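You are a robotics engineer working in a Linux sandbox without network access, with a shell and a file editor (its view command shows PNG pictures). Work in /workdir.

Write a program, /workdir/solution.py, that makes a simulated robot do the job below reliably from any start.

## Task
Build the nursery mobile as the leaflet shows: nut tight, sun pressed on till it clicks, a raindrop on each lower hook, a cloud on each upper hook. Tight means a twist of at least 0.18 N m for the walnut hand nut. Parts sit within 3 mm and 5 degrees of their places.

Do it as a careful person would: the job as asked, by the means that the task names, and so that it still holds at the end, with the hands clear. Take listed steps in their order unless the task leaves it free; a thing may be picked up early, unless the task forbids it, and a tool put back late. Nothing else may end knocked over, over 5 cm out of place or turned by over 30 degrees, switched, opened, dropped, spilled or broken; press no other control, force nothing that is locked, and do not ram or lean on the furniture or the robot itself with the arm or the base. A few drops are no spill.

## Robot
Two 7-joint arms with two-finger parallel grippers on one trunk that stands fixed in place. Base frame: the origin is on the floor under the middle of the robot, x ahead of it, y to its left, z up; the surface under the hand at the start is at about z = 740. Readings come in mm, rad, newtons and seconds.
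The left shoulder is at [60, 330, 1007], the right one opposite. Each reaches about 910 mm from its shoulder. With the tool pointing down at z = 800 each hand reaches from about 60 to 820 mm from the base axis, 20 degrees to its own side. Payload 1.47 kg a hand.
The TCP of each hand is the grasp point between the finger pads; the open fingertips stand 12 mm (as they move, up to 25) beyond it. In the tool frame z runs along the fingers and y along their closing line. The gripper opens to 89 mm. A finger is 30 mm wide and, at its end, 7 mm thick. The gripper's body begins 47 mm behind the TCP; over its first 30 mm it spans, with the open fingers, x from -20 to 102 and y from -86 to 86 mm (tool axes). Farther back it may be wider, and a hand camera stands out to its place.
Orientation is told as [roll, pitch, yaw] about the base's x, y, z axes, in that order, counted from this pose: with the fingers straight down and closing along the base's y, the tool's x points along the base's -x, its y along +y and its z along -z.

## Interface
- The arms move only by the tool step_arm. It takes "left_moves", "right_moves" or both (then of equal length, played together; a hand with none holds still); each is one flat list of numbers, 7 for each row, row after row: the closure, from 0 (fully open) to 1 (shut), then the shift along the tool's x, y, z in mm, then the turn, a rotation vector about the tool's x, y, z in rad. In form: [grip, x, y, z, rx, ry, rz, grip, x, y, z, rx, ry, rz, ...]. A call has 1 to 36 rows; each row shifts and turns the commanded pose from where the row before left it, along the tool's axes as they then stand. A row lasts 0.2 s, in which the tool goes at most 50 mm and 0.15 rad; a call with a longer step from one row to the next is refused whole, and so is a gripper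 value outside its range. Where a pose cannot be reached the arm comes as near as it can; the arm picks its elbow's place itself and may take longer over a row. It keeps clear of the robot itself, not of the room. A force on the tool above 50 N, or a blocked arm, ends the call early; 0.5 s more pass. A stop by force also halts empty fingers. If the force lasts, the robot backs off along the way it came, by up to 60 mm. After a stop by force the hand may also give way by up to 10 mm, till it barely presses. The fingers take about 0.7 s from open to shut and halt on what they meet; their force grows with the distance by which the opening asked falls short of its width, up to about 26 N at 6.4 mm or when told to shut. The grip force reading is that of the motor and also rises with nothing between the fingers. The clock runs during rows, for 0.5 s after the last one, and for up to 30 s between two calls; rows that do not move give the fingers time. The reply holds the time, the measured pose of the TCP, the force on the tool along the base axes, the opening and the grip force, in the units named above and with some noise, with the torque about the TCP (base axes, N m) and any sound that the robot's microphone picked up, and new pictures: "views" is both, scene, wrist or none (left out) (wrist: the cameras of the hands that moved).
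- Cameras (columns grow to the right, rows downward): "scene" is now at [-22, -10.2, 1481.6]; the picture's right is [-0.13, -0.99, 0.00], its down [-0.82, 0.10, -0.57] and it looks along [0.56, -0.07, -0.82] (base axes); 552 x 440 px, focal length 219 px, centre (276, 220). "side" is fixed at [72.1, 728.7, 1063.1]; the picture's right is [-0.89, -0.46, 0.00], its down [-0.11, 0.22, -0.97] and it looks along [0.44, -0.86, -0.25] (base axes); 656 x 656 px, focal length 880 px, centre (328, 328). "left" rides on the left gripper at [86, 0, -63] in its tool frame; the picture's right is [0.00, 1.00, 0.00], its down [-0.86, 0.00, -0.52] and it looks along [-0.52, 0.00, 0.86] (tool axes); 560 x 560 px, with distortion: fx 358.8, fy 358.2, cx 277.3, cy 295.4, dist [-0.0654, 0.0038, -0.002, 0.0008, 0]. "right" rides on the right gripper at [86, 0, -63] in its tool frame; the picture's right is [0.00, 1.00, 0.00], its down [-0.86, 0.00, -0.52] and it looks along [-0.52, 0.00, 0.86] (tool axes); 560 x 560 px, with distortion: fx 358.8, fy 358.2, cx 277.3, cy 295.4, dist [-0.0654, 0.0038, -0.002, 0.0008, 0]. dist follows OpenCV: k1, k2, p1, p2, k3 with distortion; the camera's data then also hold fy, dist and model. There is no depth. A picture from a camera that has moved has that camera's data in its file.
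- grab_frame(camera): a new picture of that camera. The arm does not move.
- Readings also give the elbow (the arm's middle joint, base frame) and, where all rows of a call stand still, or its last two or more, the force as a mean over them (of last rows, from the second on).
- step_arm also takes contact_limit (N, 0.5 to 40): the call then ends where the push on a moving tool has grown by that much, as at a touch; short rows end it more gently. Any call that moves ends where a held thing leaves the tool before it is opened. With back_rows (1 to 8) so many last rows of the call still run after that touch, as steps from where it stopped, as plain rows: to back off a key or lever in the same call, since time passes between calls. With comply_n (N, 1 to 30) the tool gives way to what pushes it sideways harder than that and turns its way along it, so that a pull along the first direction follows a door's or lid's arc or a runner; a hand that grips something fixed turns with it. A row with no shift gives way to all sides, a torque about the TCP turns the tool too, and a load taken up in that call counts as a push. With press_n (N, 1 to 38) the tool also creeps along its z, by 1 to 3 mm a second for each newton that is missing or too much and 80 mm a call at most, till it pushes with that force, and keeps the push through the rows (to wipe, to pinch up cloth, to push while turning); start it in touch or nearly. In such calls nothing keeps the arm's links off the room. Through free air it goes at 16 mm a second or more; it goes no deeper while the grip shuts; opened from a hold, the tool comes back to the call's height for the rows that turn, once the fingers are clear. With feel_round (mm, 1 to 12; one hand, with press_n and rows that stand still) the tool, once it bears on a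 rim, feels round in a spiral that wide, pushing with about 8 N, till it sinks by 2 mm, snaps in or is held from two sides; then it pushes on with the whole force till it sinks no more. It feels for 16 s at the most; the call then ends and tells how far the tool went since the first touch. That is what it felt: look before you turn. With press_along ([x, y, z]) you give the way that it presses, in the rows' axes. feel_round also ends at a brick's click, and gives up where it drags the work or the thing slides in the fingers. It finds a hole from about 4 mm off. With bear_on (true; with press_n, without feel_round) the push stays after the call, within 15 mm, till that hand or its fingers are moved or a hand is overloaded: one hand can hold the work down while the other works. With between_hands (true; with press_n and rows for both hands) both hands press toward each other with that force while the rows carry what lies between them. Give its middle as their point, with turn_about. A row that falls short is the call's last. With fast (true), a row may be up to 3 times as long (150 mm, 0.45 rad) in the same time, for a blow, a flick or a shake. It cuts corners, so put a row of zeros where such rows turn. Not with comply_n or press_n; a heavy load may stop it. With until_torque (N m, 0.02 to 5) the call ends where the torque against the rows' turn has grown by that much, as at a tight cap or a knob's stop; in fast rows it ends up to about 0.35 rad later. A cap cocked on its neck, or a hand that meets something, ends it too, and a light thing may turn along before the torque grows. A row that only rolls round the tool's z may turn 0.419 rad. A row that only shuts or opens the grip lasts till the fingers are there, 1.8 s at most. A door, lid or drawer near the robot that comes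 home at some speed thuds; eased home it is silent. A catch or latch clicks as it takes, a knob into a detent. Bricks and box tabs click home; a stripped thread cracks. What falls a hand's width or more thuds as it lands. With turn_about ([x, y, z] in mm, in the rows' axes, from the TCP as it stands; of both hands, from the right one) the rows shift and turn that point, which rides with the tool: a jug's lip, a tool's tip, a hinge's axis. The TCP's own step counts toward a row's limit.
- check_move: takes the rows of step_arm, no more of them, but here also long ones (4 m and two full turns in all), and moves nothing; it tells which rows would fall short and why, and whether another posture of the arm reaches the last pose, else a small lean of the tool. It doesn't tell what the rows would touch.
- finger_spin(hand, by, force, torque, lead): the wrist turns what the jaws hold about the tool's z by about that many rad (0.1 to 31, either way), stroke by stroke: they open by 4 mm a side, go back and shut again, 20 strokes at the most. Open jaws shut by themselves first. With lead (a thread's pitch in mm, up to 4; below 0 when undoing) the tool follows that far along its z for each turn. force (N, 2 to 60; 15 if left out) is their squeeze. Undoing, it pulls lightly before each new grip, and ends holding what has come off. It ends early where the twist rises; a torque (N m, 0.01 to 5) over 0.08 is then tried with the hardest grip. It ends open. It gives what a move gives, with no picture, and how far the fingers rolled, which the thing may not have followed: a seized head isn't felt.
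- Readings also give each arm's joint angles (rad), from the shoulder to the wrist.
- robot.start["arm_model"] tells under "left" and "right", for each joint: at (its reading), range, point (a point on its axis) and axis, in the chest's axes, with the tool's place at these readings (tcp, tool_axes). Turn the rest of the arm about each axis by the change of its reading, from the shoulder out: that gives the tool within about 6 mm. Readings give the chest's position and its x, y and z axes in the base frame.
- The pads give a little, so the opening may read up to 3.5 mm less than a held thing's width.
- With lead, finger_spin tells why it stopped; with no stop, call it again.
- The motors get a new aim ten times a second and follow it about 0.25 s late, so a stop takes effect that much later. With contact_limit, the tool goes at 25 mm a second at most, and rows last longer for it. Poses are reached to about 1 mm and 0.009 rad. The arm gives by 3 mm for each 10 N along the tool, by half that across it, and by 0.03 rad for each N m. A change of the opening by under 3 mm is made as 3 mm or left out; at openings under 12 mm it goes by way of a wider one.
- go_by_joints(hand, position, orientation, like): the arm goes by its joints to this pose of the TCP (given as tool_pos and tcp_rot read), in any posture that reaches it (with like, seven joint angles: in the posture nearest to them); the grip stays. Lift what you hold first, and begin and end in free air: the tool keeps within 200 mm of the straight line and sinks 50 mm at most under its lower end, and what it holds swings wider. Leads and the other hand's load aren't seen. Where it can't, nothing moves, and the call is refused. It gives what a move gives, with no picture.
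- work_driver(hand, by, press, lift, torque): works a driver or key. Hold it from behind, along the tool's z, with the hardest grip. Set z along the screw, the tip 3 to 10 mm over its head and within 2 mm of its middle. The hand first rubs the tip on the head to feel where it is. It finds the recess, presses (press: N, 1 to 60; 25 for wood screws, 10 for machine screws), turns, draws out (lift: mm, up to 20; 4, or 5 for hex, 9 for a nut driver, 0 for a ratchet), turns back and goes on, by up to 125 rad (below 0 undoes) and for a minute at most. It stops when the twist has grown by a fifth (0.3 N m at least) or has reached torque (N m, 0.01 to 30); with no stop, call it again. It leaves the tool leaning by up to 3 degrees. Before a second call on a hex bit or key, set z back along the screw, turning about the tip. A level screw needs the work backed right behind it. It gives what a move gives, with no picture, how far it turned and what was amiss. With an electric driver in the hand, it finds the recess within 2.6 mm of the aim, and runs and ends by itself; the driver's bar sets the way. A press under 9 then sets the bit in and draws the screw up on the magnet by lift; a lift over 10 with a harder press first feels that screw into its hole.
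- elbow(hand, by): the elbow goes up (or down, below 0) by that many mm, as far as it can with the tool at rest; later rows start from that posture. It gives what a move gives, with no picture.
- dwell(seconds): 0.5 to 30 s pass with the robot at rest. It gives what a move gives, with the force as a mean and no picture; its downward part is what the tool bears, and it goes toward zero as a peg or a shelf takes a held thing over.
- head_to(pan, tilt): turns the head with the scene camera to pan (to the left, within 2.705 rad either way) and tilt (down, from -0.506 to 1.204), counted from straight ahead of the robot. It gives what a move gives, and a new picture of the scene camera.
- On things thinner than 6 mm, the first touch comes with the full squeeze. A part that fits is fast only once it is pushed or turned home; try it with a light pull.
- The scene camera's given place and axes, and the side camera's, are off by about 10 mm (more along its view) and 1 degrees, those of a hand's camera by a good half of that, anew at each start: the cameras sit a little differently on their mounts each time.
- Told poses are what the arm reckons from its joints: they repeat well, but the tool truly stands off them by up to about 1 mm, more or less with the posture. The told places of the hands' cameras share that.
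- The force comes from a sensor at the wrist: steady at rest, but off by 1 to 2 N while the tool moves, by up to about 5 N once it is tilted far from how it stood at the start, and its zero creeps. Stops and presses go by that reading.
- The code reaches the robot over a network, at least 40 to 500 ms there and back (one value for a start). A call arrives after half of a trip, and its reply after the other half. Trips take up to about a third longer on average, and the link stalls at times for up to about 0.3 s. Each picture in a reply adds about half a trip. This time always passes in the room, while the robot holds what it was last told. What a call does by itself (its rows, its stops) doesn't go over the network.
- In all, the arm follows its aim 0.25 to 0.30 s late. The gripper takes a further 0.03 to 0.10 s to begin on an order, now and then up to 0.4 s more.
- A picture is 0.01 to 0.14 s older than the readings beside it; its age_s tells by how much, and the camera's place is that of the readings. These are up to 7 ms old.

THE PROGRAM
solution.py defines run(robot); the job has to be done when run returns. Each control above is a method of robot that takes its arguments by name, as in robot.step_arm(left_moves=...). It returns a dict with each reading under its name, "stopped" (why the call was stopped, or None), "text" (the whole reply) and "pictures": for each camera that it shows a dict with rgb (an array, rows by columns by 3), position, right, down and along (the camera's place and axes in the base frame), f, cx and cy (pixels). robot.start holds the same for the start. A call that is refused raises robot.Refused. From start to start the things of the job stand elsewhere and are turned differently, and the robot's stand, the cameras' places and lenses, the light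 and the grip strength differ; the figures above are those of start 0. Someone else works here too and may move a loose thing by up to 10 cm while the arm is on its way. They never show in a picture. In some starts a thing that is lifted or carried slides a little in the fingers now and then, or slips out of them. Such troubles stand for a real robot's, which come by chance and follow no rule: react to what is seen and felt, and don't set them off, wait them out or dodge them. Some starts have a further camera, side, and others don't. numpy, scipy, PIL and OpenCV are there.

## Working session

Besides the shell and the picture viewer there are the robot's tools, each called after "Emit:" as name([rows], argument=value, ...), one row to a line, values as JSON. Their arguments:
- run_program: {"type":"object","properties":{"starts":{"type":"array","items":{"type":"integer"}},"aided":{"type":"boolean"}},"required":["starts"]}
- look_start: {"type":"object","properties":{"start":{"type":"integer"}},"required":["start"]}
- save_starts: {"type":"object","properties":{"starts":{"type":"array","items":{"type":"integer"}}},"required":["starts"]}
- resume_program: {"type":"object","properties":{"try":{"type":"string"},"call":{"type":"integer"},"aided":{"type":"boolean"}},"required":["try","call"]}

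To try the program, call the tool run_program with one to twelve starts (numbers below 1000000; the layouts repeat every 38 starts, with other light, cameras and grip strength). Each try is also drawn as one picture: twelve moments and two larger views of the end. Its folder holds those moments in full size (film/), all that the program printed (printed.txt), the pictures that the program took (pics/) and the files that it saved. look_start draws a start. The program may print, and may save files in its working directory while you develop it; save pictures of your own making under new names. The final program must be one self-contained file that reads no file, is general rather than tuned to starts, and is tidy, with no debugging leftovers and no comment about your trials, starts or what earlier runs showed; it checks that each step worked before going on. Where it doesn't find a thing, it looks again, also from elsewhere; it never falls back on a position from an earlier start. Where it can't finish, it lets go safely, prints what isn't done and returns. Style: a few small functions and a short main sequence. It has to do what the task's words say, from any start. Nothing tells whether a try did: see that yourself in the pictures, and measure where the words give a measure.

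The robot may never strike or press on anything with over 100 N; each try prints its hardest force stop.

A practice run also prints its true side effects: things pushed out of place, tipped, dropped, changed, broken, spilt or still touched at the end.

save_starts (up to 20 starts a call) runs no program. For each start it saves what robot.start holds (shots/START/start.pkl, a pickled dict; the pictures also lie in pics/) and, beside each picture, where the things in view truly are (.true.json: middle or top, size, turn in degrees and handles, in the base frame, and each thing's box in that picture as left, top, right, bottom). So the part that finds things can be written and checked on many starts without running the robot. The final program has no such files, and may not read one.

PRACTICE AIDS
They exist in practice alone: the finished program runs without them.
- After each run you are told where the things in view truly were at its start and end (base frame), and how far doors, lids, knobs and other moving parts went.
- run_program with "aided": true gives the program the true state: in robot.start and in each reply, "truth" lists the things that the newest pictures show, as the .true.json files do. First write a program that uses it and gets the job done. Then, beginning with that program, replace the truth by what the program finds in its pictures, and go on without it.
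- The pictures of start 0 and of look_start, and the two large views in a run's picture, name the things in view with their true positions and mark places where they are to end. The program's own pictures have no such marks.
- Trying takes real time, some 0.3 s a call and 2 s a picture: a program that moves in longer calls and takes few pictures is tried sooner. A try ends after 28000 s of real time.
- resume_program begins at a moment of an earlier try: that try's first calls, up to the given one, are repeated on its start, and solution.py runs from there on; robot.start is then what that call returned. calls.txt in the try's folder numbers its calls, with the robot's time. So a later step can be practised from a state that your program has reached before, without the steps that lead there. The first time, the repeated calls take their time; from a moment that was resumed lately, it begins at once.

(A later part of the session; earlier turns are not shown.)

View /workdir/v/a.png

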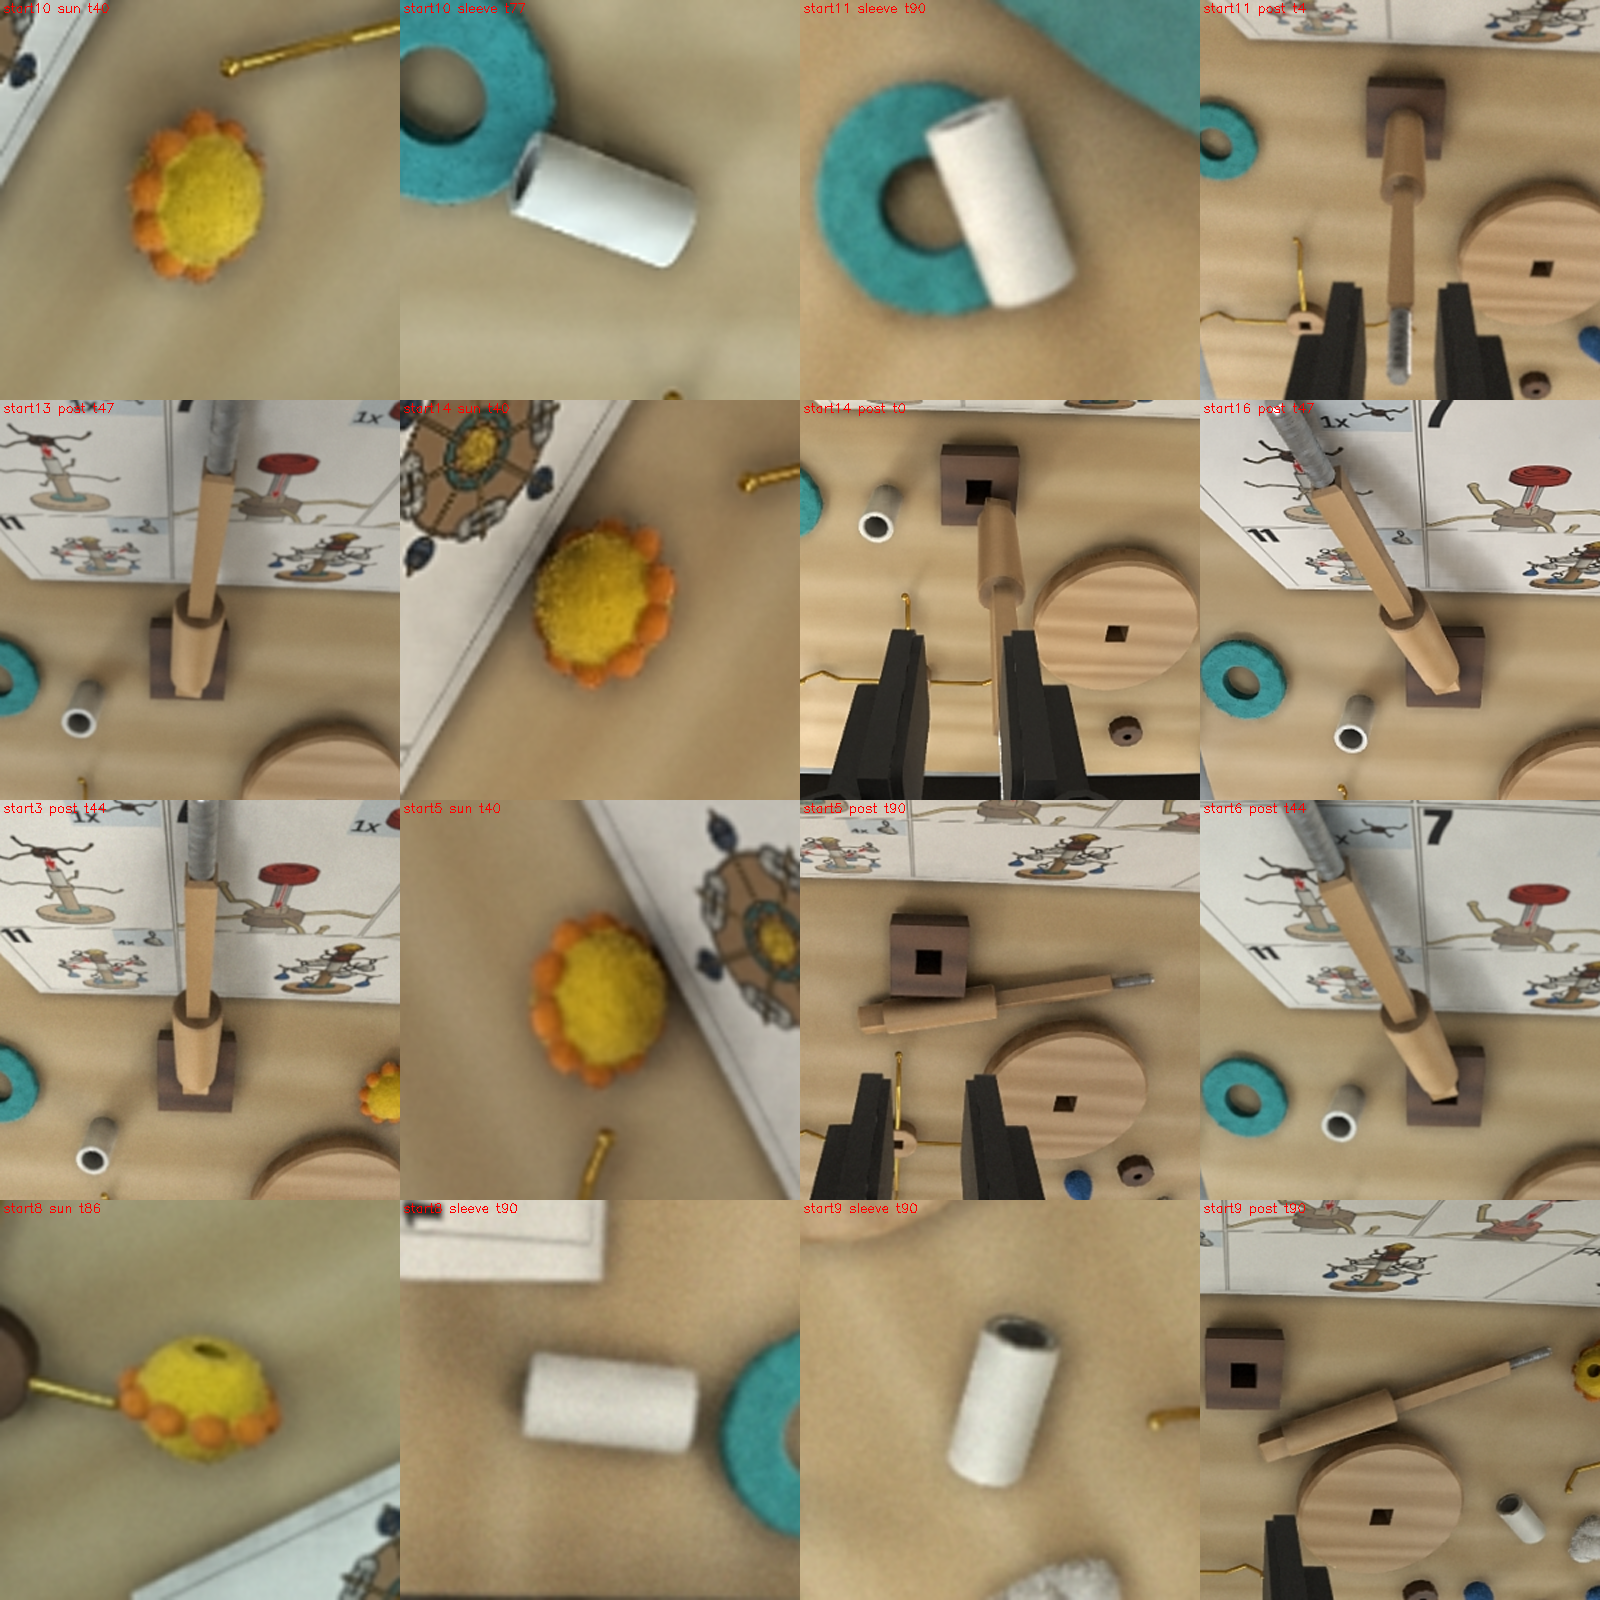

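```bash
cd /workdir; cat src/10_geometry.py src/20_camera.py src/30_shapes.py
```

```text
"""Builds the nursery mobile with both arms, guided by the hand cameras and the wrist force.

Lengths are in mm and angles in rad. A pose is a 4 x 4 matrix in the robot's base frame.
A part's own frame has its origin in the middle of its foot and z upward.
"""
from contextlib import suppress
from dataclasses import dataclass, field, replace

import cv2
import numpy as np
from scipy.ndimage import gaussian_filter1d
from scipy.sparse.csgraph import dijkstra
from scipy.spatial.distance import cdist
from scipy.spatial.transform import Rotation

BOARD, TABLE = 747., 740.
WALL = -625.
DOWN = np.diag([-1., 1., -1., 1.])
UP = np.array([0., 0., 1.])


class Trouble(Exception):
    """A step did not work out as planned."""


# ---------------------------------------------------------------- poses

def pose(x=0., y=0., z=0., yaw=0., pitch=0., roll=0.):
    out = np.eye(4)
    out[:3, :3] = Rotation.from_euler('xyz', [roll, pitch, yaw]).as_matrix()
    out[:3, 3] = x, y, z
    return out


def nudged(start, steps):
    """The poses got by shifting start and turning it about its origin, in base axes."""
    steps = np.atleast_2d(steps)
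    out = np.tile(start, (len(steps), 1, 1))
    out[:, :3, 3] += steps[:, :3]
    out[:, :3, :3] = Rotation.from_rotvec(steps[:, 3:]).as_matrix() @ start[:3, :3]
    return out


def difference(a, b):
    """The step by which nudged() leads from pose b to pose a."""
    turn = a[..., :3, :3] @ np.swapaxes(b[..., :3, :3], -1, -2)
    return np.concatenate([a[..., :3, 3] - b[..., :3, 3], Rotation.from_matrix(turn).as_rotvec()], -1)


def carried(poses, points):
    return points @ np.swapaxes(poses[..., :3, :3], -1, -2) + poses[..., None, :3, 3]


def inverse(matrix):
    return np.linalg.inv(matrix)


def size(vectors):
    return np.linalg.norm(vectors, axis=-1)


def unit(vectors):
    return vectors / np.maximum(size(vectors), 1e-9)[..., None]


def angles(count):
    return np.arange(count) * 2 * np.pi / count


def heading(matrix):
    return np.arctan2(matrix[1, 0], matrix[0, 0])


def tilt(matrix):
    return np.arccos(np.clip(matrix[2, 2], -1, 1))


def gap_between(a, b):
    return size(a[:3, 3] - b[:3, 3])


def fingertip(gap):
    return np.sqrt(55 ** 2 - (gap / 2 - 9) ** 2) - 30


def hand_boxes(gap):
    """Low and high corners of boxes round the gripper, in the tool frame. The first four are the fingers."""
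    tip, half, wide = fingertip(gap), gap / 2, min(90, 54 + gap / 2)
    return np.array([[-15.5, half, tip - 11, 15.5, half + 7, tip], [-15.5, -half - 7, tip - 11, 15.5, -half, tip],
                     [-15.5, half, tip - 62, 15.5, half + 14, tip - 11],
                     [-15.5, -half - 14, tip - 62, 15.5, -half, tip - 11],
                     [-22, -wide, -104, 22, wide, -42], [-28, -55, -150, 28, 55, -47], [-61, -21, -125, -25, 21, -81],
                     [73, -16, -107, 113, 16, -58], [25, -12, -140, 80, 12, -85]]).reshape(-1, 2, 3)


def corners(boxes):
    return np.stack([boxes[:, [i, j, k], [0, 1, 2]] for i in (0, 1) for j in (0, 1) for k in (0, 1)], 1)


class Chain:
    """Kinematics of one arm, for many postures at once. The third joint stays at zero: elbow up."""

    def __init__(self, model, chest):
        self.zero, self.range = np.array(model['at']), np.array(model['range'])
        self.point, self.axis = np.array(model['point']) + chest, unit(np.array(model['axis']))
        self.tool = pose(*(np.array(model['tcp']) + chest))
        self.tool[:3, :3] = Rotation.from_matrix(np.transpose(model['tool_axes'])).as_matrix()

    def forward(self, joints):
        """Tool poses, and a point on each joint's axis with that axis."""
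        joints = np.atleast_2d(joints)
        link, points, axes = np.tile(np.eye(4), (len(joints), 1, 1)), [], []
        for point, axis, angle in zip(self.point, self.axis, (joints - self.zero).T):
            points.append(carried(link, point[None])[:, 0])
            axes.append(link[:, :3, :3] @ axis)
            link = link @ nudged(pose(*point), np.outer(angle, np.r_[0, 0, 0, axis])) @ pose(*-point)
        return link @ self.tool, np.stack(points, 1), np.stack(axes, 1)

    def solve(self, tools):
        """Postures for these tool poses; NaN where there is none well within the joints' ranges."""
        tools = np.reshape(tools, (-1, 4, 4))
        joints = np.tile([0., 0., 0., 1.6, 0., 1.2, 0.], (len(tools), 1))
        reach = tools[:, :3, 3] - 150 * tools[:, :3, 2] - self.point[0]
        joints[:, 0] = np.arctan2(reach[:, 1], reach[:, 0]) * self.axis[0, 2]
        now, _, axes = self.forward(joints)
        flat = np.cross(np.cross(axes[:, 6], tools[:, :3, 0]), axes[:, 6])
        joints[:, 6] = np.arctan2((np.cross(now[:, :3, 0], flat) * axes[:, 6]).sum(1), (now[:, :3, 0] * flat).sum(1))
        weight = np.array([1, 1, 1, 300, 300, 300])
        for _ in range(25):
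            now, points, axes = self.forward(joints)
            error = difference(tools, now) * weight
            jacobian = np.concatenate([np.cross(axes, now[:, None, :3, 3] - points), axes], 2) * weight
            jacobian[:, 2] = 0
            step = np.linalg.solve(jacobian @ np.swapaxes(jacobian, 1, 2) + 50 * np.eye(7),
                                   jacobian @ error[..., None])[..., 0]
            joints += step / np.maximum(1, abs(step).max(1) / .4)[:, None]
        joints[:, 6] = (joints[:, 6] + np.pi) % (2 * np.pi) - np.pi
        within = (joints > self.range[:, 0] + .15) & (joints < self.range[:, 1] - .15)
        good = (size(error) < 1) & within.all(1) & (joints[:, 3] > .5) & (abs(joints[:, 4]) < 1.7)
        return np.where(good[:, None], joints, np.nan)

    def around(self, joints):
        """This posture and others near it, with the tool more or less raised."""
        random = np.random.default_rng(0)
        steps = random.normal([0, 0, 110, 0, 0, 0], [60, 60, 40, .15, .15, .3], (150, 6)) * random.uniform(.1, 2, (150, 1))
        postures = self.solve(nudged(self.forward(joints)[0][0], steps))
        return np.vstack([postures[abs(postures - joints).max(1) < 1.5], joints])


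# ---------------------------------------------------------------- fitting shapes to pictures

NOMINAL_MOUNT = pose(86, 0, -63, np.pi / 2, 0, np.radians(-31.13))


class Shape:
    """Probes on a thing's outline: rows of point, tangent, radius, colour weights and the number of a hull.

    A probe's edge lies its radius off the point, across the tangent as the camera sees it. The colour weights
    make the inside brighter than the outside. The probes of a hull count only on its convex silhouette.
    """

    def __init__(self, *probes):
        self.probes = np.vstack(probes)
        self.point, self.tangent, self.radius, self.colour, hull = np.hsplit(self.probes, [3, 6, 7, 13])
        self.groups = 1. * (self.colour[:, None] == np.unique(self.colour, axis=0)).all(2)
        balls = np.hstack([self.point, self.radius]).round(2)
        self.balls = np.unique(balls, axis=0)
        self.hulls = [(members, np.unique(balls[members], axis=0).astype(np.float32))
                      for members in hull.T == np.unique(hull[hull > 0])[:, None]]


def weighed(change, colours):
    """How much of a change of colour is of the wanted sort. Two sets of weights are tried."""
    return np.maximum((change * colours[..., :3]).sum(-1), (change * colours[..., 3:]).sum(-1))


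class View:
    """A picture of a hand camera, with the place that it was taken from."""

    def __init__(self, picture, tool, mount, gap):
        self.picture, self.tool, self.mount, self.gap, self.camera = picture, tool, mount, gap, tool @ mount
        self.eye = self.camera[:3, 3]
        self.image = cv2.GaussianBlur(picture['rgb'].astype(np.float32), (0, 0), .7) + 8
        self.free = np.zeros(self.image.shape[:2], np.uint8)
        self.free[5:-50, 5:-5] = 1
        for box in corners(hand_boxes(gap)[:4]):
            cv2.fillConvexPoly(self.free, cv2.convexHull(self.pixels(carried(tool, box)).astype(np.int32)), 0)

    def in_hand(self):
        """The same picture, for poses that are told in the tool's frame."""
        return View(self.picture, np.eye(4), self.mount, self.gap)

    def pixels(self, points):
        local = (points - self.eye) @ self.camera[:3, :3]
        depth = np.maximum(local[..., 2], .6 * size(local[..., :2]) + 1)
        x, y, lens = local[..., 0] / depth, local[..., 1] / depth, self.picture
        k1, k2, p1, p2, k3 = lens['dist']
        r = x * x + y * y
        gain = 1 + r * (k1 + r * (k2 + r * k3))
        return np.stack([lens['cx'] + lens['f'] * (x * gain + 2 * p1 * x * y + p2 * (r + 2 * x * x)),
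                         lens['cy'] + lens['fy'] * (y * gain + p1 * (r + 2 * y * y) + 2 * p2 * x * y)], -1)

    def sample(self, pixels, layer=None):
        layer = self.image if layer is None else layer
        return cv2.remap(layer, pixels.astype(np.float32), None, cv2.INTER_LINEAR,
                         borderMode=cv2.BORDER_REPLICATE)

    def shows(self, point):
        return self.sample(self.pixels(point)[None, None], self.free)[0, 0] > 0

    def outline(self, shape, poses):
        """For each pose and probe: its pixel, the pixels per mm outward, and whether it can be seen."""
        points = carried(poses, shape.point)
        normals = unit(np.cross(points - self.eye, shape.tangent @ np.swapaxes(poses[:, :3, :3], 1, 2)))
        edge = points + shape.radius * normals
        spots = self.pixels(edge)
        seen = self.sample(spots, self.free) > 0
        for members, balls in shape.hulls:
            own = (normals[:, members] @ poses[:, :3, :3]).astype(np.float32)
            reach = (own * shape.point[members]).sum(2) + 1.25 * shape.radius[members, 0]
            seen[:, members] &= reach > (own @ balls[:, :3].T + balls[:, 3]).max(2) - .3
        return spots, self.pixels(edge + normals) - spots, seen

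    def contrast(self, shape, poses, width):
        """For each pose and probe: how clearly there is an edge of the right colour, and whether it can be seen."""
        spots, outward, seen = self.outline(shape, poses)
        width = np.maximum(width, 1.8 / size(outward))
        depth = np.minimum(np.where(shape.radius.T > 0, shape.radius.T, np.inf), width)
        inside = self.sample(spots - outward * depth[..., None])
        outside = self.sample(spots + outward * width[..., None])
        return np.tanh(4 * weighed((inside - outside) / (inside + outside), shape.colour)) * seen, seen

    def edges(self, spots, normals, colours, reach):
        """How far along its normal each probe's nearest clear edge lies, in pixels, and how clear it is."""
        along = np.arange(-reach - 3, reach + 3.01, .25)
        line = spots[:, None] + along[:, None] * normals[:, None]
        sideways = normals[:, None, ::-1] * [1.5, -1.5]
        strip = self.sample(line) + self.sample(line + sideways) + self.sample(line - sideways)
        slope = weighed(-4 * gaussian_filter1d(strip / strip.mean(1, keepdims=True), 2.5, 1, 1), colours[:, None])
        best, row = np.argmax((slope * np.exp(-.5 * (along / reach) ** 2))[:, 12:-12], 1) + 12, np.arange(len(spots))
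        for _ in range(4):
            best += np.argmax([slope[row, best + step] for step in (-1, 0, 1)], 0) - 1
        before, peak, after = (slope[row, best + step] for step in (-1, 0, 1))
        return along[best] + np.clip((before - after) / np.minimum(before - 2 * peak + after, -1e-6), -2, 2) / 8, peak

    def traced(self, shape, where):
        """The visible probes of a shape at this pose, each put on the edge next to it."""
        spots, outward, seen = (values[0] for values in self.outline(shape, where[None]))
        offset, clear = self.edges(spots, unit(outward), shape.colour, 4)
        normals = unit(np.cross(shape.point - carried(inverse(where), self.eye[None]), shape.tangent))
        points = shape.point + normals * (offset * (clear > .04) / size(outward))[:, None]
        return Shape(np.column_stack([points, shape.probes[:, 3:-1], 0 * offset])[seen])


def match(sights, poses, width=1.):
    """How well a shape lies on edges in the views, from 0 to 1, for each pose. Each of its colours has to fit."""
    sums = counts = 0
    for view, shape in sights:
        values, seen = view.contrast(shape, np.reshape(poses, (-1, 4, 4)), width)
        sums, counts = sums + values @ shape.groups, counts + seen @ shape.groups
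    return ((counts * np.sqrt(np.maximum(sums / (counts + 1), 0))).sum(1) / (counts.sum(1) + 1.5)) ** 2


def stirred(start, frame, steps):
    """The poses got by moving start along and about the axes of a frame."""
    return frame @ nudged(np.eye(4), steps) @ inverse(frame) @ start


def refine(sights, start, frame, freedom, reaches=(5, 3, 2, 1.5)):
    """The pose near start that puts the probes on the edges. Freedom: how far it may move in the frame's axes."""
    small = np.array([.1, .1, .1, .001, .001, .001])
    total, hold = np.zeros(6), 1 / np.array(freedom) ** 2
    for reach in reaches:
        poses, rows = stirred(start, frame, total + np.vstack([np.zeros(6), np.diag(small)])), []
        for view, shape in sights:
            spots, outward, seen = view.outline(shape, poses)
            normals = unit(outward[0])
            offset, clear = view.edges(spots[0], normals, shape.colour, reach)
            slopes = ((spots[1:] - spots[0]) * normals).sum(2).T / small
            rows.append(np.column_stack([slopes, offset, np.clip(clear * 12 - .3, 0, 1) * seen[0]]))
        slopes, offset, trust = np.hsplit(np.vstack(rows), [6, 7])
        step = np.zeros(6)
        for _ in range(5):
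            weighted = slopes * trust / (1 + ((offset - slopes @ step[:, None]) / (reach / 2)) ** 2) / reach
            step = np.linalg.solve(weighted.T @ slopes + np.diag(hold), weighted.T @ offset[:, 0] - hold * total)
        total += step
    return stirred(start, frame, total)[0]


def explore(sights, guesses, pivot, spread, widths=(3., 2., 1.3)):
    """The best pose bred from the guesses, by shifting them and turning them about a point of the shape."""
    random, poses = np.random.default_rng(0), np.reshape(guesses, (-1, 4, 4))
    for turn, width in enumerate(widths):
        parents = poses[np.arange(max(len(poses), 400)) % len(poses)]
        frames = np.tile(np.eye(4), (len(parents), 1, 1))
        frames[:, :3, 3] = carried(parents, np.array([pivot]))[:, 0]
        steps = random.normal(size=(len(parents), 6)) * spread * .5 ** turn
        steps[:len(poses)] = 0
        poses = stirred(parents, frames, steps)
        poses = poses[np.argsort(-match(sights, poses, width))[:16]]
    return poses[0]


def fit(sights, guesses, height, spread, freedom):
    """The best pose of a shape and how well it matches; it turns about the point at this height of its axis.

    A single guess is only refined, unless a pose farther off matches clearly better.
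    """
    starts = [explore(sights, guesses, height * UP, spread)] + [guesses] * (np.ndim(guesses) == 2)
    poses = [refine(sights, start, pose(*carried(start, height * UP[None])[0]), np.maximum(freedom, 1e-4))
             for start in starts]
    qualities = match(sights, poses)
    best = np.argmax(qualities + .05 * np.arange(len(poses)))
    return poses[best], qualities[best]


# ---------------------------------------------------------------- what the things look like

BRASS, YELLOW, BLUE, WHITE = (.3, 1.4, -1.7) * 2, (1.5, .2, -1.8) * 2, (-2, 1, .7) * 2, (-2.6, 0, 2.9, .5, .5, .5)
TEAL, RED, DARK, LIGHT = (-1.7, .8, .6) * 2, (1.6, -2.2, .2) * 2, (0, -1.2, -.4) * 2, (1.5, 1.5, 1.5) * 2
STEEL, BEECH = (-1.5, 0, 1.7, -.6, -.6, -.2), (2.5, -1.5, -1.8, 1.6, .6, .3)
WALNUT, HOLLOW = (0, -1.2, -.4, .6, .3, .1), (-1.6, 2.2, -.2, -.5, -.7, -.5)


def probes(points, tangents, radius, colour, hull=0):
    points, tangents = np.broadcast_arrays(np.atleast_2d(points), tangents)
    return np.column_stack([points, unit(tangents), np.tile([radius, *colour, hull], (len(points), 1))])


def edge(start, end, count, colour, radius=0., hull=0):
    share = (np.arange(count)[:, None] + .5) / count
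    return probes(np.multiply(start, 1 - share) + np.multiply(end, share), np.subtract(end, start), radius, colour, hull)


def rod(start, end, radius, count, colour, hull=0):
    return np.vstack([edge(a, b, count, colour, radius, hull) for a, b in ((start, end), (end, start))])


def circle(radius, height, colour, count=20, hull=0):
    c, s = np.cos(angles(count)), np.sin(angles(count))
    return probes(np.column_stack([radius * c, radius * s, 0 * c + height]), np.column_stack([-s, c, 0 * c]),
                  0, colour, hull)


def square(width, height, colour, count=3, hull=0):
    points = np.array([[1, 1, 0], [-1, 1, 0], [-1, -1, 0], [1, -1, 0]]) * width / 2 + height * UP
    return np.vstack([edge(points[i - 1], points[i], count, colour, hull=hull) for i in range(4)])


def ball(centre, radius, colour, count=24, hull=1):
    height = np.linspace(-1, 1, count + 2)[1:-1]
    around, flat = np.arange(count) * 2.39996, np.sqrt(1 - height ** 2)
    return probes(centre, np.column_stack([flat * np.cos(around), flat * np.sin(around), height]), radius, colour, hull)


def moved(where, rows):
    return np.column_stack([carried(where, rows[:, :3]), rows[:, 3:6] @ where[:3, :3].T, rows[:, 6:]])


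def solid(rim, low, high):
    """The rims of an upright body between two heights, from a function that gives a rim at a height."""
    rims, middle = np.vstack([rim((high - low) / 2), rim((low - high) / 2)]), pose(z=(low + high) / 2)
    return np.vstack([moved(middle, rims), moved(middle @ pose(roll=np.pi), rims)])


def cylinder(radius, low, high, colour, count=20, hull=1):
    return solid(lambda height: circle(radius, height, colour, count, hull), low, high)


def block(width, low, high, colour, count=3, hull=1):
    sides = [rod((x, y, low), (x, y, high), 0, count, colour, hull)
             for x in (-width / 2, width / 2) for y in (-width / 2, width / 2)]
    return np.vstack([solid(lambda height: square(width, height, colour, count, hull), low, high), *sides])


def eye(height):
    ring = circle(9.3, 0, BRASS, 14)
    ring[:, 6] = 1.15
    return np.vstack([moved(pose(z=height, roll=side * np.pi / 2), ring) for side in (-1, 1)])


def hooks(hollow, yaw):
    """Four wires, each with a dip at this distance from the middle and a ball beyond it."""
    bends = [(19, 0, 11), (hollow - 18, 0, 11), (hollow, 0, 3), (hollow + 12, 0, 11)]
    wire = np.vstack([rod(a, b, 1.7, count, BRASS) for a, b, count in zip(bends, bends[1:], (4, 2, 2))]
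                     + [ball((hollow + 15, 0, 15.5), 2.7, BRASS, 6, 0)])
    return np.vstack([moved(pose(yaw=yaw + turn), wire) for turn in angles(4)])


def fingers(gap):
    """The edges of both fingers that the hand camera sees against the room."""
    lines = [((15.6, 2.8, -1.8), (15.6, 6.2, -1.8), 3), ((15.6, 6.9, -3.5), (15.6, 6.9, -14 if gap > 30 else -10), 5),
             ((-10, 0, -.7), (11, 0, -.7), 6), ((-14.8, 0, -33), (-14.8, 0, -7), 8)]
    if gap < 50:
        lines.append(((7.9, 13.8, -15), (7.9, 13.8, -29), 5))
    shift, mirror = np.array([0, gap / 2, np.sqrt(55.45 ** 2 - (gap / 2 - 8.96) ** 2) - 30.45]), np.array([1, -1, 1])
    return Shape(*(edge(b + shift, a + shift, count, DARK) for a, b, count in lines),
                 *(edge((a + shift) * mirror, (b + shift) * mirror, count, DARK) for a, b, count in lines))


def grip(height, wide, tight, width, lean=0., at=(0, 0), yaw=0.):
    """A grip that has the part's axis, at this height, at (x, z) of the tool. A lean below 0 lowers the camera."""
    return Grip(pose(z=height, yaw=yaw, pitch=lean) @ DOWN @ pose(-at[0], 0, -at[1]), wide, tight, width)


def side_grips(height, wide, tight, width, yaw=0.):
    """Grips from above, straight or leaning, in which the fingertips reach down to this height."""
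    return [grip(height + 15.5 * abs(lean), wide, tight, width, lean, (0, fingertip(width)), yaw) for lean in (0, .27, -.27)]


def eye_grips(height):
    """Grips that pinch the rim of an ornament's eye with a corner of the pads and leave its hole free."""
    return [grip(height, 20, 0, 2.4, lean, (20.3, 26)) for lean in (0, .3, -.3, .55, -.55)]


@dataclass(eq=False)
class Grip:
    """The tool's pose in the part's frame, the openings to come with and to hold with, and the part's width."""
    tool: np.ndarray
    wide: float
    tight: float
    width: float


@dataclass(eq=False)
class Kind:
    """A sort of thing. Its spot (colour, inner and outer radius, height) is what gives it away from afar.

    A thing that can topple has a body: the height, opening and width at which to take it while it lies.
    """
    name: str
    shape: Shape
    spot: tuple
    grips: list = field(default_factory=list)
    symmetry: int = 0
    eye: float = 0.
    body: tuple = None
    spare_grips: list = field(default_factory=list)


@dataclass(eq=False)
class Part:
    kind: Kind
    pose: np.ndarray = None
    mounted: bool = False


STUD = np.vstack([rod((0, 0, 195), (0, 0, 205), 3.8, 6, STEEL), circle(3, 207, STEEL, 8)])
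BASE = Kind('base', Shape(square(16.3, 24, DARK, 6), circle(64, 22, LIGHT, 24)), (DARK, 3, 18, 26), symmetry=4)
HOLDER = Kind('holder', Shape(block(49.8, 0, 20, DARK)), (DARK, 19, 42, 15), symmetry=4)
POST = Kind('post', Shape(STUD, rod((0, 0, 180), (0, 0, 194), 3.8, 4, STEEL), block(10, 98, 177, BEECH, 4),
                          rod((0, 0, 25), (0, 0, 96), 12, 6, BEECH), cylinder(11.8, 20, 97, BEECH, 16, 2)),
            (BEECH, 6, 20, 100), side_grips(150, 36, 0, 10), 4)
TEAL_RING = Kind('teal ring', Shape(cylinder(28.6, 0, 10, TEAL, 28)), (TEAL, 22, 37, 7), [grip(5, 78, 55, 58, -.68, (10.5, 20))],
                 spare_grips=side_grips(2, 78, 55, 58))
LARGE_CROSS = Kind('large cross', Shape(hooks(80, 0), square(10.5, 14, DARK, 4)), (DARK, 1, 11, 16),
                   side_grips(1.6, 46, 0, 33.5, np.pi / 4), 4)
SLEEVE = Kind('sleeve', Shape(cylinder(10.8, 0, 44, WHITE), rod((0, 0, 4), (0, 0, 42), 11, 4, WHITE), circle(7.4, 44, DARK, 14)),
              (DARK, 3, 9.3, 46), side_grips(28, 38, 0, 22), body=(7, 0, 22))
SMALL_CROSS = Kind('small cross', Shape(hooks(58, np.pi / 4), square(10.6, 14, DARK), cylinder(16.6, 0, 14, DARK)),
                   (DARK, 11, 26, 9), side_grips(1.6, 46, 0, 33.5), 4)
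RED_RING = Kind('red ring', Shape(cylinder(13.6, .2, 9.7, RED, 32), circle(7.7, 10, HOLLOW, 14)), (RED, 10, 21, 7), side_grips(1.5, 44, 0, 28))
NUT = Kind('nut', Shape(cylinder(14.6, .3, 14, WALNUT, 24), circle(4.1, 14, STEEL, 12)), (DARK, 9, 23, 9),
           side_grips(1.6, 46, 0, 29.5))
SUN = Kind('sun', Shape(ball((0, 0, 15), 16.4, YELLOW, 40),
                        *(moved(pose(yaw=turn), ball((18.4, 0, 15), 4.1, YELLOW)) for turn in angles(10))),
           (YELLOW, 12, 30, 15), side_grips(3.6, 58, 37, 43), 10)
DROP = Kind('raindrop', Shape(ball((0, 0, 11), 12.6, BLUE, 36), ball((0, 0, 34), 2.8, BLUE, 12), eye(53),
                              rod((0, 0, 39), (0, 0, 43), 1, 1, BRASS)), (BLUE, 7, 24, 12), eye_grips(53), 2, 53, (10, 18.5, 25))
CLOUD = Kind('cloud', Shape(ball((-14.5, 0, 9), 9.7, WHITE, 24), ball((14.5, 0, 9), 9.7, WHITE, 24),
                            ball((0, 0, 17.5), 10.7, WHITE, 36), eye(44), rod((0, 0, 30), (0, 0, 34), 1, 1, BRASS)),
             (WHITE, 6, 32, 12), eye_grips(44), 2, 44, (9, 41, 48))

# The parts of the stack in the leaflet's order, with the heights over the post's foot where each is let go and ends.
STACK = {POST: (0, 0), TEAL_RING: (20, 20), LARGE_CROSS: (142, 98), SLEEVE: (112, 112), SMALL_CROSS: (156, 156),
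         RED_RING: (170, 170), NUT: (187.2, 180), SUN: (199.4, 198)}
# For parts that need their own: the force that ends a push, its stride, and how far short of its seat it may end.
TOUCH = {POST: (6., 2., 9), RED_RING: (3.5, 2.5, 5), SUN: (1.5, 1., 4)}
# For each sort of ornament: its cross, the distance of the hooks' dips from the post, and the first hook's bearing.
HOOKS = {DROP: (LARGE_CROSS, 80, 0), CLOUD: (SMALL_CROSS, 58, np.pi / 4)}
```

```bash
cd /workdir; cat src/35_find.py src/40_arm.py
```

```text
# ---------------------------------------------------------------- finding things in pictures

GRID, FOUND, SURE = 2., .4, .58


def grid(frame, xs, ys):
    x, y = np.meshgrid(np.arange(*xs, GRID), np.arange(*ys, GRID))
    return carried(frame, np.stack([x, y, 0 * x], -1)) * [1, 1, 0]


def ground(frame, points):
    """Height of the board or the table under these points."""
    local = carried(inverse(frame), np.atleast_2d(points))
    return np.where((local[..., 0] > -207) & (abs(local[..., 1]) < 302), BOARD, TABLE)


def spot(part):
    return carried(part.pose, part.kind.spot[3] * UP[None])[0]


def stands(part):
    return tilt(part.pose) < .05 and part.pose[2, 3] < BOARD + 5


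def lies(part):
    return part.kind.body is not None and tilt(part.pose) > .7


def patches(views, kind, area):
    """Places in the area (a grid of points) that stand out to all sides as this kind's spot would, best first."""
    colour, inner, outer, height = kind.spot
    points, responses = area + (BOARD - 2 + height) * UP, []
    around = np.column_stack([np.cos(angles(12)), np.sin(angles(12))]) / GRID
    for view in views:
        pixels = view.pixels(points)
        shade = cv2.GaussianBlur(np.log(view.sample(pixels)), (0, 0), 1)
        inside, outside = ([np.roll(shade, np.rint(way * radius).astype(int), (0, 1)) for way in around]
                           for radius in (inner, outer))
        hidden = (view.sample(pixels, view.free) == 0) | (unit(view.eye - points)[..., 2] < .6)
        contrast = (np.subtract(inside, outside) @ np.float32(colour).reshape(2, 3).T).max(-1)
        responses.append(np.ma.masked_array(np.sort(contrast, 0)[1:5].mean(0), hidden))
    response = cv2.GaussianBlur(np.ma.median(np.ma.stack(responses), 0).filled(0).astype(np.float32), (0, 0), 1.5)
    peaks = (response == cv2.dilate(response, np.ones((13, 13)))) & (response > .08)
    return points[peaks][np.argsort(-response[peaks])]


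def best_sights(views, kind, point):
    showing = [view for view in views if view.shows(point)]
    showing.sort(key=lambda view: size(view.eye - point) / max(unit(view.eye - point)[2], .1))
    return [(view, kind.shape) for view in showing[:3]]


def locate(views, kind, point, frame):
    """The pose of a thing of this kind whose spot is near the point, and how well it matches."""
    sights, height = best_sights(views, kind, point), kind.spot[3]
    if not sights:
        return None, 0.
    floor = pose(point[0], point[1], ground(frame, point)[0])
    yaws = angles(8 * kind.symmetry)[:8] if kind.symmetry else [0.]
    upright = [floor @ pose(x, y, yaw=yaw) for x in range(-10, 11, 5) for y in range(-10, 11, 5) for yaw in yaws]
    turn = .05 * bool(kind.symmetry)
    results = [fit(sights, upright, height, [2, 2, 0, 0, 0, turn], [6, 6, .4, 0, 0, turn * 4])]
    if abs(abs(carried(inverse(frame), point[None])[0, 1]) - 310) < 35:
        results.append(fit(sights, upright, height, [2, 2, 3, .2, .2, turn], [6, 6, 4, .2, .2, turn * 4]))
    if kind.body:
        lying = [floor @ pose(0, 0, 11.5, yaw) @ pose(y=aside, pitch=1.7) @ pose(z=-12, yaw=np.pi / 2 + roll)
                 for yaw in angles(32) for aside in (-7, 0, 7) for roll in angles(8)[:4 if kind is DROP else 1]]
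        results.append(fit(sights, lying, 12, [2.5, 2.5, .5, .1, .1, .1], [6, 6, 1.5, .2, .2, .2]))
    return max(results, key=lambda result: result[1] + .04 * (result is results[0]))


def refit(part, views):
    """The pose of a part that is believed to be near its place, and how well it matches."""
    turn, free = .04 * bool(part.kind.symmetry), not stands(part)
    sights = [(view, part.kind.shape) for view in views]
    spread = np.array([2.5, 2.5, 1.5 * free, .04 * free, .04 * free, turn * (1 + 2 * free)])
    return fit(sights, part.pose, part.kind.spot[3], spread, spread * [1.6, 1.6, 2, 5, 5, 6] + [0, 0, .3, 0, 0, 0])


# ---------------------------------------------------------------- arms

class Arm:
    def __init__(self, robot, side):
        self.robot, self.side = robot, side
        self.chain = Chain(robot.start['arm_model'][side], np.array(robot.start['chest position']))
        self.rest = pose(290, self.chain.point[0, 1], 1230, np.pi) @ DOWN
        self.mount = NOMINAL_MOUNT
        self.opening, self.trail = 89., []
        self.load = self.grip = self.hold = self.outline = self.origin = None
        self.read(robot.start)

    def read(self, reply):
        roll, pitch, yaw = reply[self.side + '_tcp_rot']
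        self.tool = pose(*reply[self.side + '_tool_pos'], yaw, pitch, roll) @ DOWN
        self.joints = np.array(reply[self.side + '_joint angles'])
        self.force = np.array(reply[self.side + '_wrist_force'])
        self.gap = reply[self.side + '_finger_gap']
        return reply

    def call(self, control, **arguments):
        try:
            return self.read(getattr(self.robot, control)(**arguments))
        except self.robot.Refused as refusal:
            raise Trouble(f'{control} was refused: {refusal}') from refusal

    def play(self, steps, **options):
        """Plays shifts and turns along the tool's axes, at the present opening."""
        rows = np.column_stack([np.full(len(steps), 1 - self.opening / 89), steps])
        for first in range(0, len(rows), 36):
            reply = self.call('step_arm', **{self.side + '_moves': rows[first:first + 36].ravel().tolist()}, **options)
            if reply['stopped']:
                break
        return reply

    def wait(self, rows=1, **options):
        return self.play(np.zeros((rows, 6)), **options)

    def line(self, target, limit=None, stride=25.):
        """Moves the tool straight to a pose, or till it touches something, and tells whether it got there.

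        The report of a lost load doesn't end the move: soft things give it when they flex. The hold is seen later.
        """
        for _ in range(4):
            whole = difference(target, self.tool)
            count = int(max(size(whole[:3]) / stride, size(whole[3:]) / .1)) + 1
            way = nudged(self.tool, np.outer(np.arange(count + 1) / count, whole))
            options = {'contact_limit': limit} if limit else {}
            stopped = self.play(difference(inverse(way[:-1]) @ way[1:], np.eye(4)), **options)['stopped']
            if 'left the tool' not in (stopped or ''):
                break
        return not stopped

    def glide(self, *targets, limit=5., stride=25.):
        """Straight moves into a narrow place, which have to meet nothing. The way back is kept."""
        for target in targets:
            self.trail.append(self.tool)
            self.line(target, limit, stride)
            if gap_between(self.tool, target) > 3:
                raise Trouble(f'the {self.side} hand was held up')

    def withdraw(self):
        while self.trail:
            self.line(self.trail.pop(), 12.)

    def spread(self, opening):
        self.opening = opening
        self.wait(2)

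    def has(self, width):
        """Whether the fingers stand as they would on a thing of this width."""
        return .6 * width < self.gap < width + 3.5

    def release(self):
        """Opens the fingers and draws them back, as far as the arm reaches."""
        self.spread(self.grip.wide)
        backs = self.tool @ [pose(z=-back) for back in (75, 55, 40, 25)]
        self.load, self.trail = None, [backs[np.argmin(np.isnan(self.chain.solve(backs)[:, 0]))]]
        self.withdraw()

    def swing(self, *postures):
        """Goes from posture to posture by the joints, in pieces short enough to keep to the straight way."""
        for goal in postures:
            count = int(np.ceil(abs(goal - self.joints).max() / 1.5 - .01))
            for posture in np.linspace(self.joints, goal, count + 1)[1:]:
                tool = self.chain.forward(posture)[0][0]
                angle = Rotation.from_matrix((tool @ DOWN)[:3, :3]).as_euler('xyz')
                for _ in range(2):
                    reply = self.call('go_by_joints', hand=self.side, position=tool[:3, 3].tolist(),
                                      orientation=angle.tolist(), like=posture.tolist())
                    if 'left the tool' not in (reply['stopped'] or ''):
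                        break
                note('POSTURE', posture, self.joints) if abs(posture - self.joints).max() > .15 else None  #DBG
                if gap_between(self.tool, tool) > 8:
                    raise Trouble(f'the {self.side} arm fell short: {reply["stopped"]}')

    def look(self):
        picture = self.wait(views='wrist')['pictures'][self.side]
        return View(picture, self.tool, self.mount, self.gap)

    def limbs(self, joints):
        """The tool poses, and balls round the forearm and wrist, for these postures."""
        tools, points, _ = self.chain.forward(joints)
        share = np.linspace(0, 1, 6)[:, None]
        centres = np.concatenate([points[:, 3, None] * (1 - share) + points[:, 4, None] * share,
                                  carried(tools, np.outer([-175, -215, -260], UP))], 1)
        return tools, centres, np.array([60.] * 6 + [48., 48., 52.])

    def balls(self):
        """Balls round the arm and hand as they stand."""
        _, centres, radii = self.limbs(self.joints)
        boxes = corners(hand_boxes(self.opening))
        hand = carried(self.tool, np.unique((boxes[:, None] + boxes[:, :, None]).reshape(-1, 3) / 2, axis=0))
        return np.vstack([np.column_stack([centres[0], radii]), np.column_stack([hand, np.full(len(hand), 2.)])])
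```

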